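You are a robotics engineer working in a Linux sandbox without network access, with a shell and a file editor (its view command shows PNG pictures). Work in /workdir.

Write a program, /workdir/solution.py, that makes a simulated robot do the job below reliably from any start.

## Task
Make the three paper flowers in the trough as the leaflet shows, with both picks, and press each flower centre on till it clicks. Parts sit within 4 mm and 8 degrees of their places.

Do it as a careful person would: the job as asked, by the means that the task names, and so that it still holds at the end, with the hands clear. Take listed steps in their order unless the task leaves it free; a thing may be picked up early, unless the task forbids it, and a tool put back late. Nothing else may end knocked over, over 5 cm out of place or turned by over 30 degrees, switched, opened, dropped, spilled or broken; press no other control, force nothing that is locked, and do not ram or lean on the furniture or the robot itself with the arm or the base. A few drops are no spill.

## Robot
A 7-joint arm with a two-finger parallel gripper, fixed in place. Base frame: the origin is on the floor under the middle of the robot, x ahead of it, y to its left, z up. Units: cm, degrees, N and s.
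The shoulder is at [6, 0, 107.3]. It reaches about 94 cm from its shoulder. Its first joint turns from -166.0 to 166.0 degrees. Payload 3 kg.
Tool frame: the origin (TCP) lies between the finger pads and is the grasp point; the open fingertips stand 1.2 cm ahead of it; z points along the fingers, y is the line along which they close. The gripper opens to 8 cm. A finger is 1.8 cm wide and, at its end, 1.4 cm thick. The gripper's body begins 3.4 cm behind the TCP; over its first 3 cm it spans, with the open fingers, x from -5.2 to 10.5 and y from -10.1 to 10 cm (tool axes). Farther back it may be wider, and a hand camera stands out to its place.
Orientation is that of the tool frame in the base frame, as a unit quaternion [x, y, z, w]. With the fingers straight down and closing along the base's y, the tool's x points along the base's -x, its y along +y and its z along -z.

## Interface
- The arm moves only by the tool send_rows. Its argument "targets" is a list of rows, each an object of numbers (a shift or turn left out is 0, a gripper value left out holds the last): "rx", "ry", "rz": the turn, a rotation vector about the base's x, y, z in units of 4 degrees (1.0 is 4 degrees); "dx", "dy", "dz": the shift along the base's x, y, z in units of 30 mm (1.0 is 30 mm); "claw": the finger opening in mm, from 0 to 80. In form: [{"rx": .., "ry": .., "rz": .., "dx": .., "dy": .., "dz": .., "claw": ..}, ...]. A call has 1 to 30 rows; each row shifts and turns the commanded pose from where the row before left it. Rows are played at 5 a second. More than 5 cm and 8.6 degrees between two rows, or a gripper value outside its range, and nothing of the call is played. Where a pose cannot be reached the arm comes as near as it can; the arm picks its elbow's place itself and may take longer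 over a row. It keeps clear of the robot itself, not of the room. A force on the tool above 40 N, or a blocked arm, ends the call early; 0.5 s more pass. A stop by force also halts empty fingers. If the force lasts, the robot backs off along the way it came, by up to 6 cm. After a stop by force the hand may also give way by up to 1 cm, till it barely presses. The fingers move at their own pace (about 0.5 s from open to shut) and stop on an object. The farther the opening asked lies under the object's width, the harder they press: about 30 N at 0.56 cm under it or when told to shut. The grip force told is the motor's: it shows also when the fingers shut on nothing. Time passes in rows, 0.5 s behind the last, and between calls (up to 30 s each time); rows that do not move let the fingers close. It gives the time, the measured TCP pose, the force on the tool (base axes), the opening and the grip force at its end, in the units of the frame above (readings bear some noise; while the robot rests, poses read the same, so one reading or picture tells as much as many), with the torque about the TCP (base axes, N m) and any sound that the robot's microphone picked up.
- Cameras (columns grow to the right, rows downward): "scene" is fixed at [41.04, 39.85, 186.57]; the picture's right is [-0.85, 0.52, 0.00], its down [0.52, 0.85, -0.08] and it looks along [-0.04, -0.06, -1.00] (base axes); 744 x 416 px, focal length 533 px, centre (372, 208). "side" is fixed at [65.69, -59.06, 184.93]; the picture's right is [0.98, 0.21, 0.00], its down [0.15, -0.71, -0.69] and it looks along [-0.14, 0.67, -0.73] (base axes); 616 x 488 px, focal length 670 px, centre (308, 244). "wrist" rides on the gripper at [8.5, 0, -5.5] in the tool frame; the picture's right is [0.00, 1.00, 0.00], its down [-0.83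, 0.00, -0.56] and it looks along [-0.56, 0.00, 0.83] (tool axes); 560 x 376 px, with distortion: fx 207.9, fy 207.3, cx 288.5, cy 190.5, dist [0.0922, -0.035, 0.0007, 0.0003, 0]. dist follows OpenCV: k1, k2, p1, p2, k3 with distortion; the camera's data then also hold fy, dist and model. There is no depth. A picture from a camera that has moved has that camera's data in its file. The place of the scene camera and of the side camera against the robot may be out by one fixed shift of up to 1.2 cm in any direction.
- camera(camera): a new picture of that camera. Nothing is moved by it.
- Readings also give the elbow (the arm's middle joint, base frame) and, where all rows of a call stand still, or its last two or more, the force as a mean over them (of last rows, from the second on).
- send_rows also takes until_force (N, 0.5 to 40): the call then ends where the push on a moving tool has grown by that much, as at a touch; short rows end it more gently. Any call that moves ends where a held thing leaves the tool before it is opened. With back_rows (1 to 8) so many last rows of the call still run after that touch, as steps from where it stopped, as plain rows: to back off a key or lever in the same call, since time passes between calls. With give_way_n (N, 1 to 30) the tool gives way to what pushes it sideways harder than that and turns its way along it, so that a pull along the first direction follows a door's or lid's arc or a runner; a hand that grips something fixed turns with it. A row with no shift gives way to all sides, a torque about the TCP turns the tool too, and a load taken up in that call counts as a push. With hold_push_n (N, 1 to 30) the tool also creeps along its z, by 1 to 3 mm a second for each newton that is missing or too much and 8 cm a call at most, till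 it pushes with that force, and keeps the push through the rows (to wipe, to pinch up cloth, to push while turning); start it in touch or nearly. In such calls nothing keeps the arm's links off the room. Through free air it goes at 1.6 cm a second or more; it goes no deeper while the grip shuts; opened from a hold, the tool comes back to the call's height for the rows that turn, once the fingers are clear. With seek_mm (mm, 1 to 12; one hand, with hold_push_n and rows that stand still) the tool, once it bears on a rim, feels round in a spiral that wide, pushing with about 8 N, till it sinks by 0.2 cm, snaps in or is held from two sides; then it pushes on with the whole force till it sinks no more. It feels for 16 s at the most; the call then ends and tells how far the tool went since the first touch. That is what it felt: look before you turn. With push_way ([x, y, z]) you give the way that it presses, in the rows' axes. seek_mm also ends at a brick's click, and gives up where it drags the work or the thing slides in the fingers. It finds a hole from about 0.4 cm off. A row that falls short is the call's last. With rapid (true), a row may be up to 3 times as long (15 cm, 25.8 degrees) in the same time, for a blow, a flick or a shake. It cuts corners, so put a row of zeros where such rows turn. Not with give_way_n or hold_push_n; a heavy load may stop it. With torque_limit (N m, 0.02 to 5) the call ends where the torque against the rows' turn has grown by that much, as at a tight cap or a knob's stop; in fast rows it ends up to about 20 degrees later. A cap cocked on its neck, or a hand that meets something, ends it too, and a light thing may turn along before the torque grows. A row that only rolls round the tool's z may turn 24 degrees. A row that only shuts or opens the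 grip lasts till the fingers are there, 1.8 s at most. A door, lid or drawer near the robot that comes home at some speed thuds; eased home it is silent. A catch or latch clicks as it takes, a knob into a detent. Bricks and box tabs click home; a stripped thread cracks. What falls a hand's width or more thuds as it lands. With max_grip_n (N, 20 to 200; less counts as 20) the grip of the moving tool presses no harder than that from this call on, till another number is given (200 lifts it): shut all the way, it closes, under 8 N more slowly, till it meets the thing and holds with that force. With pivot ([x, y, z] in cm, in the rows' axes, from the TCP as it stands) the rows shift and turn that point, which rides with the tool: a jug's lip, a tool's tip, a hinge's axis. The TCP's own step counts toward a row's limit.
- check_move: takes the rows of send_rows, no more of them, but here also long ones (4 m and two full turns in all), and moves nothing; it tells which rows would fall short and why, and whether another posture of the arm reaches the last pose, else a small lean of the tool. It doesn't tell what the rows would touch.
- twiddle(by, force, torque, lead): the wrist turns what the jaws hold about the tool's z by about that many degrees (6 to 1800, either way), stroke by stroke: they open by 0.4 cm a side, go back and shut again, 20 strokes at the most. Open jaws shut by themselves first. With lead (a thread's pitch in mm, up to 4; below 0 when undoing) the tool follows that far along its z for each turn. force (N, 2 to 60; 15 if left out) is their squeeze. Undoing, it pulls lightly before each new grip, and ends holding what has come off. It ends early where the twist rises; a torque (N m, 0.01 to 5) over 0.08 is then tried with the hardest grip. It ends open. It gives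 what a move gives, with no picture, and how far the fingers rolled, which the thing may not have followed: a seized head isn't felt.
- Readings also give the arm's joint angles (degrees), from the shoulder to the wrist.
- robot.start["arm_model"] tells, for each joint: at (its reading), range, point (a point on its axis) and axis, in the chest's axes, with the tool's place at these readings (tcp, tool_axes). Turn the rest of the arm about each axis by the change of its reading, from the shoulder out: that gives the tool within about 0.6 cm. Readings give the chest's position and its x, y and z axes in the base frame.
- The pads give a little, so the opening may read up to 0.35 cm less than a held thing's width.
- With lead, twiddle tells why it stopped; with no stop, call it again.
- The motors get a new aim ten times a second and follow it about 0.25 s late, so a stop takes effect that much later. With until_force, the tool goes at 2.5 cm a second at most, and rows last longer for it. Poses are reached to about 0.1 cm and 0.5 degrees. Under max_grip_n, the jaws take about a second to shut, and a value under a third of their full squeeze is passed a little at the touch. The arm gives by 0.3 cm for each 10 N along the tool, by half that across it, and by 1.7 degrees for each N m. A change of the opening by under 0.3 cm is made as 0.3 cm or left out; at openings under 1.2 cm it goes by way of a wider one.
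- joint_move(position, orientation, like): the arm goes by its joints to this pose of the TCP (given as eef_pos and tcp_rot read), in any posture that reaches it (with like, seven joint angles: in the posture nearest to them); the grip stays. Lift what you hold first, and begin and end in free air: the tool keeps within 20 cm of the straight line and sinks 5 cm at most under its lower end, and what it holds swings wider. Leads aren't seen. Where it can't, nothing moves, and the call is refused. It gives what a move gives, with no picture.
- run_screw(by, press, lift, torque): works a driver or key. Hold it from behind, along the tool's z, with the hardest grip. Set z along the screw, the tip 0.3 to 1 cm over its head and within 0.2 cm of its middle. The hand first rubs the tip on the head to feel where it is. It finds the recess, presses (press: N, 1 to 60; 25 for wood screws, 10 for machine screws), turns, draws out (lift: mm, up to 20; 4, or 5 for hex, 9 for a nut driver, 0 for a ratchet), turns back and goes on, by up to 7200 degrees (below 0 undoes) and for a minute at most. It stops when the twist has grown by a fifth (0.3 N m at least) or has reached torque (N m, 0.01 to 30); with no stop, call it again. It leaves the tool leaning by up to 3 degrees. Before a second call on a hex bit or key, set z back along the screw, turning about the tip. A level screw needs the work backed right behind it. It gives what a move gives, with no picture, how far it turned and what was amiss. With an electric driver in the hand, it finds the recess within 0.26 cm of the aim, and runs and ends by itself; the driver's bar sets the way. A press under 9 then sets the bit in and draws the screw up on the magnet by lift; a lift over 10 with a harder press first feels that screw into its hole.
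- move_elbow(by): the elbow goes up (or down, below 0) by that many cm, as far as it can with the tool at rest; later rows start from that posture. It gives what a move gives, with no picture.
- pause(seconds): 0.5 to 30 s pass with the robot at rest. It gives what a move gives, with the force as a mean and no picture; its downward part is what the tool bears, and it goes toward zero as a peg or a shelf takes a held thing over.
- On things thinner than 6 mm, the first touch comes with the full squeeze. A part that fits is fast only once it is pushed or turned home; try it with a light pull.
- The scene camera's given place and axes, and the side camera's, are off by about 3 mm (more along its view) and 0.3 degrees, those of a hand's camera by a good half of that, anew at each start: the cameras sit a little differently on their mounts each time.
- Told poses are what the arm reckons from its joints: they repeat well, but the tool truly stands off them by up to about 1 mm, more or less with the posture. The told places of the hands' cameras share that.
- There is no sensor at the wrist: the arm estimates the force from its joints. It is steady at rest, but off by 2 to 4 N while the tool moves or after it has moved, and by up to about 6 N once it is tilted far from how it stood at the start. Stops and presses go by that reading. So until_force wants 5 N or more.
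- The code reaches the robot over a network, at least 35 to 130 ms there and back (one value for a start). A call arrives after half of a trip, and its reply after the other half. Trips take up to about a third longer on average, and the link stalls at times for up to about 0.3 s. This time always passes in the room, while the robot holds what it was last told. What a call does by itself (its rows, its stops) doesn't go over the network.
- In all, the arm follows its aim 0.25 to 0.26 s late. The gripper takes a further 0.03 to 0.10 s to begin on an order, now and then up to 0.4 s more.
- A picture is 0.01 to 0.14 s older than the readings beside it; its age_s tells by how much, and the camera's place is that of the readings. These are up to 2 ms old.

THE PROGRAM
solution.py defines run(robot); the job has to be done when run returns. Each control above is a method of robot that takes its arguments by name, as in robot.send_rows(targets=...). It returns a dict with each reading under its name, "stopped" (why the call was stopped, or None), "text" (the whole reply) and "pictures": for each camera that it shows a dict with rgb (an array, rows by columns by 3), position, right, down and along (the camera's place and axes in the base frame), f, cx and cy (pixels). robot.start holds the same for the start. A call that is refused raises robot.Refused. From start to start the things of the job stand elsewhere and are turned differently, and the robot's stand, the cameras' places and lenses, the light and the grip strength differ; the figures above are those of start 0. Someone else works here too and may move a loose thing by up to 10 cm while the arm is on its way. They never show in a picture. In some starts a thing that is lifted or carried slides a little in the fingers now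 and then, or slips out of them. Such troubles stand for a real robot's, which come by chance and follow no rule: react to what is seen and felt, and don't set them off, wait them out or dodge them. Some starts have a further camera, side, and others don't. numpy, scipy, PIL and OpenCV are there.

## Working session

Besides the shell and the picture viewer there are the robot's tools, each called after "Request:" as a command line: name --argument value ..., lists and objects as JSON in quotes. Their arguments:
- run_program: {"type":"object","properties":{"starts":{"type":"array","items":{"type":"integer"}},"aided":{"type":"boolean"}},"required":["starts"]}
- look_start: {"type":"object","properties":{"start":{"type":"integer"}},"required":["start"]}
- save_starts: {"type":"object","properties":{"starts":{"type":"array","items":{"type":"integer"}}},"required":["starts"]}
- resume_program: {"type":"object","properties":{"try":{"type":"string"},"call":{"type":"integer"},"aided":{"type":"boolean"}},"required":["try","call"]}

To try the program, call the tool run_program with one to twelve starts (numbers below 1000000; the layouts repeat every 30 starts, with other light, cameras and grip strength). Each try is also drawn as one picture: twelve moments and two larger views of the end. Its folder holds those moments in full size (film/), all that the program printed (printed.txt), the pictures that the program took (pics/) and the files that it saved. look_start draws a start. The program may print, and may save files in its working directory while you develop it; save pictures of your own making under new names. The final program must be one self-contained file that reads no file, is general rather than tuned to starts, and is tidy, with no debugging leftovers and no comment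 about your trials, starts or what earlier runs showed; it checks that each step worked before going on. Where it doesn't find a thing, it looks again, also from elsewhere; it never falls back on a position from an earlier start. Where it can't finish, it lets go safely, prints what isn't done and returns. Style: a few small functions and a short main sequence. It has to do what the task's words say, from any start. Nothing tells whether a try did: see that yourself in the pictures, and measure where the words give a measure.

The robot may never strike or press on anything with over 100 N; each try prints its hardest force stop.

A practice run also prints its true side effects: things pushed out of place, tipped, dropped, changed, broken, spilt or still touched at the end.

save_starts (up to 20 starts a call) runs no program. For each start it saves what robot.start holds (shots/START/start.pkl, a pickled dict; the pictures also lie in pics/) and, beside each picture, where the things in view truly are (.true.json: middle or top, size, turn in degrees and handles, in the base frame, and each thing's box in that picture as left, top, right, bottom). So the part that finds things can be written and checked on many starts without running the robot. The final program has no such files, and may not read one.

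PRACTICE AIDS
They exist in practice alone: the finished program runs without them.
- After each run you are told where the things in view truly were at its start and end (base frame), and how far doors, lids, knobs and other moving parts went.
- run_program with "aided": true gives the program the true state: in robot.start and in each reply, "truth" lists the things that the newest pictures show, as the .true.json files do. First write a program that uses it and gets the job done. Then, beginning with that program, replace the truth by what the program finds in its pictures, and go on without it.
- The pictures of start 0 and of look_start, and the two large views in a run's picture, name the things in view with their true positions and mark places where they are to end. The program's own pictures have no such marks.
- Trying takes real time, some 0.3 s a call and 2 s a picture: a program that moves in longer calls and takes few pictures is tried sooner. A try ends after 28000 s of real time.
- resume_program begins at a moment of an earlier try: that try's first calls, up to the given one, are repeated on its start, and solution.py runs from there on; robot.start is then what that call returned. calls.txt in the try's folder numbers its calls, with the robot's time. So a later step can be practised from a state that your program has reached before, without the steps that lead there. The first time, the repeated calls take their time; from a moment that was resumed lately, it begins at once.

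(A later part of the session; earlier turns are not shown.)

```bash
cd /workdir; ls; ls src runs; cat src/a_geometry.py src/b_things.py
```

```text
__pycache__
bundle.py
cam.py
core.py
data.py
dev.py
pics
runs
shapes.py
sheet.py
shots
solution.py
src
start0
t1.py
tmp
truth.py
vis.py
runs:
003_start1
004_start0
005_start0
006_start0
007_start0
008_start0
009_start0
010_start0
010_start2
010_start5
011_start0
011_start2
011_start4
012_start0
013_start30
013_start33
013_start37
013_start41
013_start51
013_start59
014_start30
014_start34

src:
a_geometry.py
b_things.py
c_vision.py
"""Makes the three paper flowers and sets both picks, as the leaflet shows.

Every thing has a small model of convex pieces. Its pose is found by fitting the model's outline to
the wrist camera's pictures: on the table, in the hand and in its place. Units are cm and degrees.
"""
import itertools

import cv2
import numpy as np
from numpy.linalg import inv, norm
from scipy.spatial.transform import Rotation

TABLE, TRAY_FLOOR, PEG_TOP, OVER_ALL = 75.0, 75.5, 76.3, 90.5
SHOULDER = np.array([6.0, 0.0, 107.3])


class Trouble(Exception):
    """A step did not work out."""


# ---------------------------------------------------------------- poses (4 x 4 matrices)

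def shift(x=0.0, y=0.0, z=0.0):
    pose = np.eye(4)
    pose[:3, 3] = x, y, z
    return pose


def turn(x=0.0, y=0.0, z=0.0):
    pose = np.eye(4)
    pose[:3, :3] = Rotation.from_rotvec([x, y, z], degrees=True).as_matrix()
    return pose


def turn_of(pose):
    return Rotation.from_matrix(pose[:3, :3]).as_rotvec(degrees=True)


def carry(pose, points):
    return np.asarray(points) @ pose[:3, :3].T + pose[:3, 3]


def placed_at(pose, position):
    return shift(*(position - pose[:3, 3])) @ pose


def bearing(vector):
    return np.degrees(np.arctan2(vector[1], vector[0]))


def tilt_of(pose):
    return np.degrees(np.arccos(np.clip(pose[2, 2], -1, 1)))


def hand_at(position, heading, lean=0.0):
    """Fingers down, the camera looking along the heading, the fingers tipped that way by lean."""
    return shift(*position) @ turn(z=heading) @ turn(y=180 - lean)


# ---------------------------------------------------------------- shapes (lists of convex pieces)

def box(xs, ys, zs):
    return np.array([(x, y, z) for x in xs for y in ys for z in zs], float)


def lathe(*profile):
    a = np.linspace(0, 2 * np.pi, 24, endpoint=False)
    return np.vstack([np.c_[r * np.cos(a), r * np.sin(a), np.full(len(a), z)] for r, z in profile])


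def spun(piece, count):
    return [carry(turn(z=360 * k / count), piece) for k in range(count)]


def bounds(pieces):
    return np.array([box(*zip(piece.min(0), piece.max(0))) for piece in pieces])


def pick_shape(*lobes):
    heads = [np.array([(x, y, z) for x, z in lobe for y in (-0.15, 0.15)]) for lobe in lobes]
    return [box((-0.45, 0.45), (-0.15, 0.15), (0, 4))] + [piece for head in heads for piece in spun(head, 2)]


def stem_shape(length):
    return [lathe((0.45, 0), (0.45, 4)), lathe((0.35, 4), (0.35, length - 2.4)),
            lathe((0.24, length - 2.4), (0.24, length - 0.18), (0.12, length))]


def leaf_shape():
    rib = (0.6, 0.2, 0.33), (1.07, 0.7, 0.46), (1.85, 0.75, 0.68), (2.83, 0, 0.95)
    blade = np.vstack([box((x,), (-y, y), (z - 0.1, z)) for x, y, z in rib])
    return [lathe((0.7, 0), (0.7, 0.9))] + spun(blade, 2)


def ring_shape(petals, radius, height, tip_length, half_width):
    a = np.linspace(-np.pi / 2, np.pi / 2, 11)
    x, y = np.r_[radius - tip_length * (1 - np.cos(a)), 0.5, 0.5], np.r_[half_width * np.sin(a), -0.3, 0.3]
    z = 0.1 + (height - 0.1) * ((np.hypot(x, y) - 0.5) / (radius - 0.5)) ** 1.4
    return [lathe((0.6, 0), (0.6, 0.8))] + spun(np.r_[np.c_[x, y, z], np.c_[x, y, z - 0.06]], petals)


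def hand_shape(gap):
    """Both fingers, the hand's body, the camera with its stalk, and the wrist, in the tool frame."""
    y = gap / 2
    tip = box((-0.92, 0.92), (y, y + 1.4), (-0.7, 1.15))
    link = np.r_[box((-0.92, 0.92), (y + 0.8, y + 1.9), (-0.5,)), box((-1.2, 1.2), (y + 0.8, y + 2.9), (-3.4,))]
    return spun(tip, 2) + spun(link, 2) + [
        box((-2.3, 2.3), (-10.2, 10.2), (-3.4, -5)), box((-3.3, 3.3), (-10.2, 10.2), (-5, -12)),
        box((-5.3, 0), (-4.5, 4.5), (-3.6, -12)), box((7.2, 11.6), (-2.3, 2.3), (-4.6, -9.5)),
        box((0, 11), (-2, 2), (-6.2, -12)), box((-6.5, 6.5), (-6.5, 6.5), (-11, -30))]


# Hue with its tolerance, and the ranges of saturation and brightness, with the table taken as white.
COLOURS = {
    'red': (0, 9, .4, .8, .35, 1.15), 'teal': (186, 12, .3, .75, .3, 1.15), 'green': (100, 9, .28, .65, .3, 1.1),
    'light green': (84, 9, .3, .65, .5, 1.25), 'dark green': (135, 16, .22, .65, .15, .65),
    'light brown': (22, 7, .3, .62, .35, .9), 'pink': (331, 14, .18, .55, .55, 1.35),
    'yellow': (50, 7, .36, .8, .5, 1.35), 'blue': (211, 8, .3, .65, .5, 1.4), 'white': (230, 999, 0, .06, .8, 1.4),
    'orange': (28, 7, .5, .85, .5, 1.3), 'purple': (265, 10, .3, .65, .3, 1.15), 'brown': (15, 8, .24, .55, .15, .68),
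    'cream': (52, 12, .06, .2, .8, 1.35), 'clay': (18, 6, .27, .62, .55, 1.2), 'soil': (40, 7, .11, .26, .6, 1.1),
    'dark': (0, 999, 0, 1, 0, .5), 'wood': (36, 6, .26, .55, .45, 1.1), 'slate': (223, 18, .11, .28, .4, .95),
    'paper': (230, 40, .04, .09, .9, 1.4)}


class Thing:
    """Something on the table. Its pose is kept relative to its host, once it sits in or on one."""

    def __init__(self, name, colours, pieces, turns, solid=None, marks=None):
        self.name, self.colours, self.pieces, self.turns, self.marks = name, colours, pieces, turns, marks
        self.solid = bounds(solid or pieces)
        corners = np.vstack(pieces)
        self.middle, self.size = (corners.min(0) + corners.max(0)) / 2, np.ptp(corners, axis=0)
        self.host = self.local = None

    @property
    def pose(self):
        return self.host.pose @ self.local if self.host else self.local

    def put(self, pose, host=None):
        self.host, self.local = host, inv(host.pose) @ pose if host else pose

    def spins(self):
        """The turns about its axis that leave it looking the same (a round thing has turns = 0)."""
        return [turn(z=angle) for angle in np.arange(0, 360, 360 / (self.turns or 24))]


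class Part(Thing):
    """A piece of the kit: where it goes (seat, in its base's frame) and how the jaws take it."""

    def __init__(self, kind, colour, pieces, turns, base, seat, depth, grip_height, width, grip_turn=0):
        super().__init__(f'{colour} {kind}', [colour], pieces, turns)
        self.kind, self.base, self.seat, self.depth = kind, base, seat, depth
        self.grip, self.width = shift(z=grip_height) @ turn(z=grip_turn), width


def make_trough():
    holes = [lathe((0.44, 4.47)) + (x, 0.6, 0) for x in (-7.5, 0, 7.5)]
    slots = [box((x - 0.47, x + 0.47), (-2.16, -1.84), (4.47,)) for x in (-3.75, 3.75)]
    body = box((-11.62, 11.62), (-3.94, 3.94), (0, 4.83))
    return Thing('trough', ['clay', 'soil'], [body], 1, marks=holes + slots)


def make_tray():
    floor = box((-13.2, 13.2), (-15.2, 15.2), (0, 0.5))
    rims = spun(box((12.6, 13.3), (-15.3, 15.3), (0, 1.2)), 2) + spun(box((-13.3, 13.3), (14.6, 15.3), (0, 1.2)), 2)
    return Thing('tray', ['slate'], [box((-13.2, 13.2), (-15.2, 15.2), (0, 1.2))], 2, solid=[floor] + rims)


def make_rack(length, width, height):
    return Thing('rack', ['wood'], [box((-length / 2, length / 2), (-width / 2, width / 2), (0, height))], 2)


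def make_leaflet():
    """It is found by its lower part, which is seen against the table. Its y axis runs up the sheet."""
    return Thing('leaflet', ['paper'], [box((-21, 21), (0, 14), (0,))], 1, solid=[box((-21, 21), (0, 30), (-4, 0))])


def make_parts(trough):
    """The leaflet's steps, in its order."""
    heart = pick_shape([(0, 3.4), (.45, 3.74), (.99, 4.27), (1.28, 4.94), (1.09, 5.53), (.52, 5.72), (0, 5.22)])
    butterfly = pick_shape([(0, 4), (.91, 4.49), (1.4, 5.17), (1.13, 5.8), (0, 4.94)],
                           [(0, 3.7), (.86, 3.43), (1.19, 3.75), (.91, 4.49), (0, 4.5)])
    parts = [Part('pick', 'red', heart, 2, trough, shift(-3.75, -2, 2.1), 2.5, 5.5, 2.6),
             Part('pick', 'teal', butterfly, 2, trough, shift(3.75, -2, 2.1), 2.5, 5.5, 2.8)]
    stems = [Part('stem', colour, stem_shape(length), 0, trough, shift(x, 0.6, 2.1), 2.5, length - 2.4, 0.7)
             for colour, x, length in (('light green', -7.5, 8.8), ('dark green', 0, 11.8), ('light brown', 7.5, 10.3))]
    parts += stems
    parts += [Part('leaf pair', 'green', leaf_shape(), 2, stem, shift(z=4) @ turn(z=20), stem.size[2] - 4, 1.3, 1.4, 90)
              for stem in stems]
    large = ('pink', 6, .85, 1.18), ('yellow', 10, .81, .69), ('blue', 5, .82, 1.31)
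    small = ('white', 6, .54, .79), ('orange', 8, .57, .62), ('purple', 5, .57, .89)
    for rings, radius, height, depth in (large, 2.8, 1.16, 2.4), (small, 2.0, 1.05, 1.6):
        for stem, (colour, petals, *outline) in zip(stems, rings):
            width = radius * (2 if petals % 2 == 0 else 1.91)
            ring = Part('petal ring', colour, ring_shape(petals, radius, height, *outline), petals, stem,
                        shift(z=stem.size[2] - depth), depth, 1.7, width)
            ring.grip = shift(x=radius - width / 2) @ ring.grip
            parts.append(ring)
    dome = [lathe((0.8, 0), (0.8, 1.25), (0.72, 1.41), (0.4, 1.53), (0, 1.6))]
    return parts + [Part('centre', colour, dome, 0, stem, shift(z=stem.size[2] - 0.8), 0.8, 1.5, 1.6)
                    for stem, colour in zip(stems, ('yellow', 'brown', 'cream'))]
```

```bash
cd /workdir; cat src/c_vision.py; cat data.py; cat dev.py; cat sheet.py
```

```text
# ---------------------------------------------------------------- seeing

MOUNT = shift(8.5, 0, -5.47) @ turn(y=-34) @ turn(z=90)


def sample(image, uv):
    uv = np.float32(uv)
    return cv2.remap(np.float32(image), uv[..., 0], uv[..., 1], cv2.INTER_LINEAR, borderMode=cv2.BORDER_REPLICATE)


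def grown(mask, pixels):
    return cv2.dilate(np.uint8(mask), cv2.getStructuringElement(cv2.MORPH_ELLIPSE, (2 * pixels + 1,) * 2)) > 0


def filled(polygons, size):
    mask = np.zeros(size, np.uint8)
    for uv in polygons:
        cv2.fillConvexPoly(mask, np.int32(cv2.convexHull(np.float32(uv)) * 16), 1, shift=4)
    return mask > 0


class View:
    """A wrist picture, straightened and colour-balanced, with the poses of the camera and the tool."""

    def __init__(self, picture, gap, mount_error):
        told = shift(*picture['position'])
        told[:3, :3] = np.transpose([picture['right'], picture['down'], picture['along']])
        self.tool = told @ inv(MOUNT)
        self.camera = self.tool @ shift(*mount_error) @ MOUNT
        self.lens = np.array([[picture['f'], 0, picture['cx']], [0, picture['fy'], picture['cy']], [0, 0, 1]])
        self.size = picture['rgb'].shape[:2]
        maps = cv2.initUndistortRectifyMap(self.lens, np.array(picture['dist']), None, self.lens, self.size[::-1], 5)
        rgb = cv2.remap(np.float32(picture['rgb']), *maps, cv2.INTER_CUBIC).clip(1)
        self.hidden = grown(rgb.max(2) <= 1, 3) | grown(self.silhouette(hand_shape(gap)[:5], self.tool), 2)
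        grey = rgb[(rgb.min(2) > 0.78 * rgb.max(2)) & (rgb.max(2) < 252) & ~self.hidden]
        self.rgb = rgb / np.median(grey[grey[:, 1] >= np.percentile(grey[:, 1], 65)], axis=0)
        self.hsv = cv2.cvtColor(cv2.GaussianBlur(self.rgb, (0, 0), 0.7), cv2.COLOR_RGB2HSV)
        self.likenesses = {}

    def project(self, points):
        p = carry(inv(self.camera), points)
        return (p[..., :2] / np.maximum(p[..., 2:], 1)) @ self.lens[:2, :2] + self.lens[:2, 2]

    def at_height(self, uv, z):
        ray = self.camera[:3, :3] @ inv(self.lens) @ [*uv, 1]
        return self.camera[:3, 3] + ray * (z - self.camera[2, 3]) / min(ray[2], -0.05)

    def scale(self, point):
        """Pixels for each cm at that point."""
        return self.lens[0, 0] / max(carry(inv(self.camera), point)[2], 4)

    def silhouette(self, pieces, pose):
        return filled([self.project(carry(pose, piece)) for piece in pieces], self.size)

    def likeness(self, colours):
        """How well each pixel matches one of these colours, from 0 to 1."""
        for colour in set(colours) - set(self.likenesses):
            hue, tolerance, s0, s1, v0, v1 = COLOURS[colour]
            h, s, v = cv2.split(self.hsv)
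            off = [((h - hue + 180) % 360 - 180) / tolerance, (s - s.clip(s0, s1)) / (0.012 + 0.16 * s0),
                   (v - v.clip(v0, v1)) / 0.1]
            self.likenesses[colour] = np.exp(-np.square(off).sum(0) / 2)
        return np.max([self.likenesses[colour] for colour in colours], axis=0)


def outline(view, pieces, pose, above):
    """Points along the visible outline, in the base frame, with their outward normals in the picture."""
    points, normals = [], []
    for piece in pieces:
        corners = carry(pose, piece)
        uv = view.project(corners)
        a = cv2.convexHull(np.float32(uv), returnPoints=False)[:, 0]
        b = np.roll(a, -1)
        length = norm(uv[b] - uv[a], axis=1) + 1e-9
        steps = np.interp(np.arange(0, length.sum(), 2), np.r_[0, length.cumsum()], np.arange(len(a) + 1))
        k = steps.astype(int) % len(a)
        points.append(corners[a[k]] + (steps % 1)[:, None] * (corners[b[k]] - corners[a[k]]))
        normals.append((uv[b] - uv[a])[k, ::-1] * [1, -1] / length[k, None])
    points, normals = np.vstack(points), np.vstack(normals)
    uv = view.project(points)[None]
    covered = sample(view.silhouette(pieces, pose), uv + 2 * normals)[0] + 9 * sample(view.hidden, uv)[0]
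    free = (covered < 0.5) & (carry(inv(pose), points)[:, 2] > above)
    return points[free], normals[free]


def find_edges(view, colours, uv, normals, reach):
    """How far along each normal the thing's colour ends, in pixels, and how clear that edge is."""
    t = np.arange(-reach - 2.5, reach + 2.6, 0.5)
    at = uv[:, None] + normals[:, None] * t[:, None]
    aside = 0.8 * normals[:, None, ::-1] * [1, -1]
    rgb = sum(sample(view.rgb, at + k * aside) for k in (-1, 0, 1)) / 3
    step = norm(rgb[:, 4:] - rgb[:, :-4], axis=2)[:, 2:-2]
    like = sample(view.likeness(colours), at)
    worth = (step * like[:, :-8] * (1 - 0.7 * like[:, 8:]))[:, 1:-1] * (1 - 0.5 * (t[5:-5] / reach) ** 2)
    worth *= (step[:, 1:-1] >= step[:, :-2]) & (step[:, 1:-1] >= step[:, 2:])
    i, k = np.arange(len(uv)), worth.argmax(1)
    a, b, c = step[i, k], step[i, k + 1], step[i, k + 2]
    return t[5:-5][k] + np.clip((c - a) / (8 * b - 4 * a - 4 * c + 1e-9), -0.5, 0.5), np.minimum(worth[i, k] / 0.05, 1)


def fit(thing, pose, views, spread, frame=None, above=-9, reaches=(5, 3, 2, 1.5)):
    """Moves the pose till its outline lies on the edges seen; gives it and the share of the outline that does.

    spread is how far the pose may be off along and about the axes of frame. What lies lower on the thing
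    than above is not used. A seventh unknown takes up how much blur widens the outline.
    """
    frame = shift(*pose[:3, 3]) if frame is None else frame
    stiffness = np.diag(1 / np.r_[spread[:3], np.radians(spread[3:]), 0.25] ** 2)
    layers = [(thing.pieces, thing.colours)] + ([(thing.marks, ['dark'])] if thing.marks else [])
    change, moved = np.zeros(7), pose
    for reach in reaches:
        slopes, misses, clear = [np.zeros((0, 7))], [[]], [[]]
        for view, (pieces, colours) in itertools.product(views, layers):
            points, normals = outline(view, pieces, moved, above)
            if len(points):
                miss, clearness = find_edges(view, colours, view.project(points), normals, reach)
                p = carry(inv(view.camera), points)
                pull = np.c_[normals, -(normals * p[:, :2]).sum(1) / p[:, 2]] * view.lens[0, 0] / p[:, 2:]
                pull = pull @ view.camera[:3, :3].T @ frame[:3, :3]
                slopes.append(np.c_[pull, np.cross(carry(inv(frame), points) - change[:3], pull), np.ones(len(p))])
                misses.append(miss - change[6])
                clear.append(clearness)
        slopes, misses, clear = map(np.concatenate, (slopes, misses, clear))
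        step = np.zeros(7)
        for softness in reach, reach / 2, reach / 3:
            weighted = slopes.T * clear / (1 + ((misses - slopes @ step) / softness) ** 2) ** 2
            step = np.linalg.solve(weighted @ slopes + stiffness, weighted @ misses - stiffness @ change)
        change += step
        moved = frame @ shift(*change[:3]) @ turn(*np.degrees(change[3:6])) @ inv(frame) @ pose
    return moved, np.sum(clear * (abs(misses - slopes @ step) < 1)) / max(len(clear), 10)


def slide(view, thing, pose, radius, ignore=False):
    """Shifts the pose sideways to where its silhouette best covers the thing's colour; gives a score too."""
    middle = carry(pose, thing.middle)
    polygons = [view.project(carry(pose, piece)) for piece in thing.pieces]
    band, reach = int(np.clip(0.6 * view.scale(middle), 3, 8)), int(radius * view.scale(middle)) + 1
    corner = np.floor(np.vstack(polygons).min(0)) - band - 1
    size = np.int32(np.vstack(polygons).max(0) - corner) + band + 2
    if size.max() > 900:
        return 0.0, pose
    inside = filled([uv - corner for uv in polygons], size[::-1])
    around = grown(inside, band) & ~grown(inside, 1)
    like = np.float32(np.where(view.hidden | ignore, 0.2, view.likeness(thing.colours)))
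    window = cv2.warpAffine(like, np.c_[np.eye(2), reach - corner], size + 2 * reach, borderValue=0.2)
    scores = cv2.matchTemplate(window, np.float32(inside / max(inside.sum(), 1) - around / around.sum()), cv2.TM_CCORR)
    _, score, _, best = cv2.minMaxLoc(scores)
    return score, shift(*(view.at_height(view.project(middle) + best - reach, middle[2]) - middle)) @ pose


def find(view, thing, rests, near, radius, spread, ignore=False):
    """The best match within radius of near, for the thing resting in one of these ways: (merit, pose)."""
    height = np.mean([carry(rest, thing.middle)[2] for rest in rests])
    blur = max(np.sort(thing.size)[1] * view.scale([*near[:2], height]) / 3, 1.5)
    like = np.float32(view.likeness(thing.colours) * ~(view.hidden | ignore))
    blobs = cv2.GaussianBlur(like, (0, 0), blur) - 0.7 * cv2.GaussianBlur(like, (0, 0), 2.5 * blur)
    peaks = np.argwhere((blobs == cv2.dilate(blobs, np.ones((int(3 * blur),) * 2))) & (blobs > 0.04))
    spots = [view.at_height((u, v), height) for v, u in sorted(peaks, key=lambda peak: -blobs[tuple(peak)])]
    matches = []
    for spot in [spot for spot in spots if norm(spot[:2] - near[:2]) < radius][:8]:
        poses = [shift(*(spot - carry(rest, thing.middle))[:2]) @ rest for rest in rests]
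        tries = [slide(view, thing, pose, thing.size.max() / 2, ignore) for pose in poses]
        matches += [slide(view, thing, pose, 1, ignore) for _, pose in sorted(tries, key=lambda t: -t[0])[:2]]
    results = [(0.0, None)]
    for _, pose in sorted(matches, key=lambda match: -match[0])[:5]:
        pose, share = fit(thing, pose, [view], spread)
        results.append((share * slide(view, thing, pose, 0, ignore)[0], pose))
    return max(results, key=lambda result: result[0])


def mount_error(view, gap):
    """How far the camera sits off its told place, from where it sees the dark fingertips."""
    tips = Thing('fingertips', ['dark'], spun(box((-0.96, 0.96), (gap / 2, gap / 2 + 0.88), (-0.46, 0.9)), 2), 2)
    view.hidden = view.silhouette([box((-0.9, 0.9), (-gap / 2 - 0.1, gap / 2 + 0.1), (-0.4, 0.85))], view.tool)
    pose, share = fit(tips, view.tool, [view], (0.3,) * 3 + (0.01,) * 3, view.tool, reaches=(10, 7, 5, 3, 2, 1.5))
    return -(inv(view.tool) @ pose)[:3, 3], share


import json,glob,numpy as np
from cam import load
from shapes import *
RUNS={s:f'runs/013_start{s}' for s in (30,33,37,41,51,59)}
def P(t): return shift(t['centre'][0],t['centre'][1],t['foot_top_z'][0])@turn(z=t['yaw'])
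def survey(s):
    J=json.load(open(RUNS[s]+'/log.json'));fs=sorted(glob.glob(RUNS[s]+'/pics/*wrist.png'))[1:]
    T=[]
    for t in J['truth']:
        if not any(t['centre']==u['centre'] and t['name']==u['name'] for u in T): T.append(t)
    g=lambda n:[t for t in T if n in t['name']]
    poses={'trough':P(g('trough')[0]),'heart':P(g('heart')[0]),'butterfly':P(g('butterfly')[0])}
    for n in ('short','long','medium'): poses[n]=P(g(n)[0])
    for t in g('centre'): poses['gold']=P(t)
    key=lambda t:t['centre'][1]
    for n,t in zip(('blue','pink','yellow','white','orange','purple','leaf0','leaf1','leaf2'),sorted(g('large'),key=key)+sorted(g('small'),key=key)+sorted(g('leaf'),key=key)): poses[n]=P(t)
    return [(l,load(f)) for l,f in zip(J['log'],fs)],poses
SH=dict(trough=trough(),heart=heart,butterfly=butterfly,short=stem(8.8),long=stem(11.8),medium=stem(10.3),gold=centre,blue=ring(5,2.8,1,1.2,1.1),pink=ring(6,2.8,1,1.1,1.1),yellow=ring(10,2.8,.8,.65,1.1),white=ring(6,2,.7,.75,1.0,.55),orange=ring(8,2,.6,.6,1.0,.55),purple=ring(5,2,.7,.8,1.0,.55),leaf0=leaf(),leaf1=leaf(),leaf2=leaf())
def draw(view,items,scale=3,crop=None):
    im=np.uint8(view.rgb.clip(0,255))[...,::-1];im=cv2.resize(im,None,fx=scale,fy=scale,interpolation=cv2.INTER_CUBIC).copy();U=[]
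    for pieces,pose in items:
        p,n=outline(view,pieces,pose);uv=(view.project(carry(pose,p))+.5)*scale-.5;U.append(uv)
        for u in uv: cv2.circle(im,(int(round(u[0])),int(round(u[1]))),1 if scale>2 else 0,(0,0,255),-1)
    if crop:
        c=np.vstack(U);c=((c.min(0)+c.max(0))/2).astype(int);im=cv2.getRectSubPix(im,crop,(float(c[0]),float(c[1])))
    return im
import numpy as np, os, time
from scipy.spatial.transform import Rotation as Rot
def tool(heading, lean=0.0):
    return (Rot.from_euler('z',heading,degrees=True)*Rot.from_euler('y',180-lean,degrees=True))
def dirv(a): return np.array([np.cos(np.radians(a)),np.sin(np.radians(a)),0])
UP=np.array([0,0,1.])
class Arm:
    def __init__(s,robot):
        s.robot=robot;s.st=robot.start;s.sync()
    def sync(s): s.p=np.array(s.st['eef_pos']);s.R=Rot.from_quat(s.st['tcp_rot'])
    @property
    def pos(s): return np.array(s.st['eef_pos'])
    def rows(s,L,**kw):
        r=s.st=s.robot.send_rows(targets=L,**kw)
        if r['stopped']: s.sync()
        s.extra=[l[:150] for l in r['text'].split('\n') if not l.startswith(('clock','eef','tcp','contact','torque','finger_gap','gripper_f','joint','elbow','chest','mean'))]
        return r
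    def go(s,pos,R=None,claw=None,step=4.0,**kw):
        R=s.R if R is None else R;pos=np.array(pos,float)
        if not kw.pop('mid',0):
            def hd(R,p):
                y=R.as_matrix()[:,1];h=np.degrees(np.arctan2(y[1],y[0]))-90;r=np.degrees(np.arctan2(p[1],p[0]-6))
                return (h-r+135)%360-135+r
            h0,h1=hd(s.R,s.p),hd(R,pos)
            if abs(h1-h0)>150: s.go((s.p+pos)/2,tool((h0+h1)/2),mid=1)
        d=pos-s.p;w=np.degrees((R*s.R.inv()).as_rotvec())
        n=int(max(1,np.ceil(np.linalg.norm(d)/step),np.ceil(np.linalg.norm(w)/8)))
        row=dict(dx=d[0]/n/3,dy=d[1]/n/3,dz=d[2]/n/3,rx=w[0]/n/4,ry=w[1]/n/4,rz=w[2]/n/4)
        if claw is not None: row['claw']=claw
        s.p,s.R=pos,R
        r=s.rows([row]*n,**kw)
        e=np.degrees((Rot.from_quat(r['tcp_rot'])*R.inv()).as_rotvec())
        if s.extra: print('->',np.round(pos,2),'err',np.round(s.pos-pos,2),e.round(1),'F',r['contact_force'],'gap',r['finger_gap'],r['gripper_force'],s.extra or '')
        return r
    def claw(s,c,**kw):
        r=s.rows([dict(claw=c)],**kw);print('claw',c,r['finger_gap'],r['gripper_force'],r['contact_force'],s.extra or '')
    def truth(s,name,near=None,cam='wrist'):
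        r=s.robot.camera(camera=cam)
        L=[t for t in r.get('truth',[]) if name in t['name']]
        if near is not None: L.sort(key=lambda t:np.linalg.norm(np.array(t['centre'][:2])-near[:2]))
        for t in L[:1]: print('   ',t['name'],t['centre'],t['yaw'],t['tilt'],t['foot_top_z'])
        return L[0] if L else None
import sys,cv2,numpy as np
def sheet(files,out,cols=3,scale=1.0,labels=True):
    ims=[cv2.imread(f) if isinstance(f,str) else f for f in files]
    ims=[cv2.resize(i,None,fx=scale,fy=scale,interpolation=cv2.INTER_CUBIC if scale>1 else cv2.INTER_AREA) for i in ims]
    h=max(i.shape[0] for i in ims);w=max(i.shape[1] for i in ims)
    rows=(len(ims)+cols-1)//cols
    S=np.zeros((rows*h,cols*w,3),np.uint8)
    for k,i in enumerate(ims):
        r,c=divmod(k,cols);S[r*h:r*h+i.shape[0],c*w:c*w+i.shape[1]]=i
        if labels: cv2.putText(S,str(k) if labels is True else str(labels[k]),(c*w+4,r*h+16),0,0.55,(0,0,255),2)
    cv2.imwrite(out,S)
if __name__=='__main__':
    sheet(sys.argv[4:],sys.argv[1],int(sys.argv[2]),float(sys.argv[3]))
```

```bash
cd /workdir; python3 sheet.py tmp/s.png 4 0.75 $(ls runs/013_start30/pics/*wrist.png | tail -n +2); ls runs/013_start30; head -c 1500 runs/013_start30/log.json; cat cam.py; cat truth.py; nproc
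```

```text
calls.txt
film
film.png
log.json
pics
printed.txt
solution.py
{"log": [{"tag": "park", "pos": [27.74, 19.96, 117.46], "eef": [33.98, 25.77, 112.0], "rot": [-0.362, 0.932, 0.001, 0.002], "gap": 8.0, "q": [69.5, -34.8, -22.9, 142.1, -13.7, 70.9, 12.4]}, {"tag": "trough", "pos": [42.84, 35.19, 105.5], "eef": [50.8, 32.28, 99.99], "rot": [0.174, 0.985, 0.0, -0.002], "gap": 8.0, "q": [61.3, 6.1, -26.0, 122.7, 3.5, 52.0, 53.2]}, {"tag": "trough", "pos": [42.84, 35.12, 95.51], "eef": [50.78, 32.24, 89.98], "rot": [0.173, 0.985, 0.0, -0.002], "gap": 8.0, "q": [61.7, 16.7, -26.0, 126.4, 11.7, 39.2, 47.5]}, {"tag": "right", "pos": [59.06, -2.4, 105.55], "eef": [65.02, 3.67, 100.05], "rot": [-0.384, 0.923, 0.001, -0.004], "gap": 8.0, "q": [37.7, 14.3, -36.1, 113.9, 10.3, 55.3, -48.7]}, {"tag": "right", "pos": [68.24, 6.91, 105.5], "eef": [74.19, 12.92, 100.03], "rot": [-0.382, 0.924, 0.0, -0.004], "gap": 8.0, "q": [34.0, 32.9, -29.5, 86.7, 17.0, 65.4, -43.7]}, {"tag": "heart", "pos": [67.27, 0.71, 90.55], "eef": [73.26, 6.71, 85.04], "rot": [-0.383, 0.924, -0.002, -0.001], "gap": 4.99, "q": [28.7, 41.6, -26.5, 96.5, 23.3, 47.6, -52.9]}, {"tag": "butterfly", "pos": [62.06, 5.92, 90.52], "eef": [68.05, 11.93, 84.99], "rot": [-0.383, 0.924, -0.002, -0.001], "gap": 4.99, "q": [37.1, 35.2, -27.8, 108.0, 23.1, 42.5, -48.7]}, {"tag": "long", "pos": [75.76, 4.9, 95.57], "eef": [81.78, 10.91, 90.12], "rot": [-0.383, 0.924, -0.002, -0.002], "gap": 4.99, "q": [24.2, 54.4, -26.0, 64.7, 22.6, 65.9, -46.4]}, {"tag": "short", "pos": [71.12, 9.54, 95.53], "eef": import json,cv2,numpy as np
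def load(f):
    p=json.load(open(f.replace('.png','.json')))
    p={k:(np.array(v) if isinstance(v,list) else v) for k,v in p.items()}
    p['rgb']=cv2.imread(f)[...,::-1].copy();return p
def KD(p):
    return np.array([[p['f'],0,p['cx']],[0,p.get('fy',p['f']),p['cy']],[0,0,1]]),np.array(p.get('dist',np.zeros(5)),float)
def axes(p): return np.array([p['right'],p['down'],p['along']])
def rays(p,uv):
    K,D=KD(p);uv=np.asarray(uv,float).reshape(-1,1,2)
    n=cv2.undistortPointsIter(uv,K,D,None,None,(3,30,1e-9)).reshape(-1,2)
    return np.c_[n,np.ones(len(n))]@axes(p)
def proj(p,X):
    X=np.asarray(X,float);c=(X-p['position'])@axes(p).T
    x=c[...,0]/c[...,2];y=c[...,1]/c[...,2];K,D=KD(p);r2=x*x+y*y
    k=1+D[0]*r2+D[1]*r2*r2
    xd=x*k+2*D[2]*x*y+D[3]*(r2+2*x*x);yd=y*k+D[2]*(r2+2*y*y)+2*D[3]*x*y
    return np.stack([K[0,0]*xd+K[0,2],K[1,1]*yd+K[1,2]],-1)
def tri(obs):
    A=np.zeros((3,3));b=np.zeros(3)
    for p,uv in obs:
        d=rays(p,uv)[0];d/=np.linalg.norm(d);M=np.eye(3)-np.outer(d,d);A+=M;b+=M@p['position']
    return np.linalg.solve(A,b)
def onz(p,uv,z):
    d=rays(p,uv);return p['position']+d*((z-p['position'][2])/d[:,2])[:,None]
def warp(p,o,ex,ey,xr,yr,res):
    xs=np.arange(xr[0],xr[1],res);ys=np.arange(yr[1],yr[0],-res)
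    X=np.array(o)+xs[None,:,None]*np.array(ex)+ys[:,None,None]*np.array(ey)
    uv=proj(p,X).astype(np.float32)
    return cv2.remap(p['rgb'],uv[...,0],uv[...,1],cv2.INTER_CUBIC)
def grid(im,xr,yr,res,step=0.5):
    im=np.ascontiguousarray(im[...,::-1]).copy();o=im.copy()
    for x in np.arange(np.ceil(xr[0]/step)*step,xr[1],step):
        u=int(round((x-xr[0])/res));cv2.line(o,(u,0),(u,im.shape[0]),(255,255,255) if abs(x-round(x))<1e-6 else (0,0,0),1)
    for y in np.arange(np.ceil(yr[0]/step)*step,yr[1],step):
        u=int(round((yr[1]-y)/res));cv2.line(o,(0,u),(im.shape[1],u),(255,255,255) if abs(y-round(y))<1e-6 else (0,0,0),1)
    im=cv2.addWeighted(im,.75,o,.25,0)
    for x in np.arange(np.ceil(xr[0]),xr[1]): cv2.putText(im,'%d'%x,(int((x-xr[0])/res)+2,12),0,.4,(0,0,255),1)
    for y in np.arange(np.ceil(yr[0]),yr[1]): cv2.putText(im,'%d'%y,(2,int((yr[1]-y)/res)-2),0,.4,(0,0,255),1)
    return im
def dirv(a): return np.array([np.cos(np.radians(a)),np.sin(np.radians(a)),0])
UP=np.array([0,0,1.])
import json,glob,pickle,numpy as np
def truth(s):
    out={}
    L=[]
    for f in glob.glob(f'shots/{s}/pics/*.true.json'):
        for t in json.load(open(f))['things']:
            if not any(t['name']==u['name'] and t['centre']==u['centre'] for u in L): L.append(t)
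    return L
def start(s): return pickle.load(open(f'shots/{s}/start.pkl','rb'))
if __name__=='__main__':
  for s in range(30):
    L=truth(s); st=start(s)
    tr=[t for t in L if t['name']=='flower trough'][0]
    ls=[t for t in L if t['name']=='long stem']
    print(s,'eef',st['eef_pos'],st['chest position'],'trough',tr['centre'],tr['yaw'],tr['size'],'long',[(t['centre'],t['yaw']) for t in ls],'centres',[(t['centre'],t['tilt']) for t in L if t['name']=='flower centre'], len(L), set(t['name'] for t in L)-{'flower trough','short stem','long stem','medium stem','leaf pair','large petal ring','small petal ring','heart pick','butterfly pick','flower centre'})
2
```

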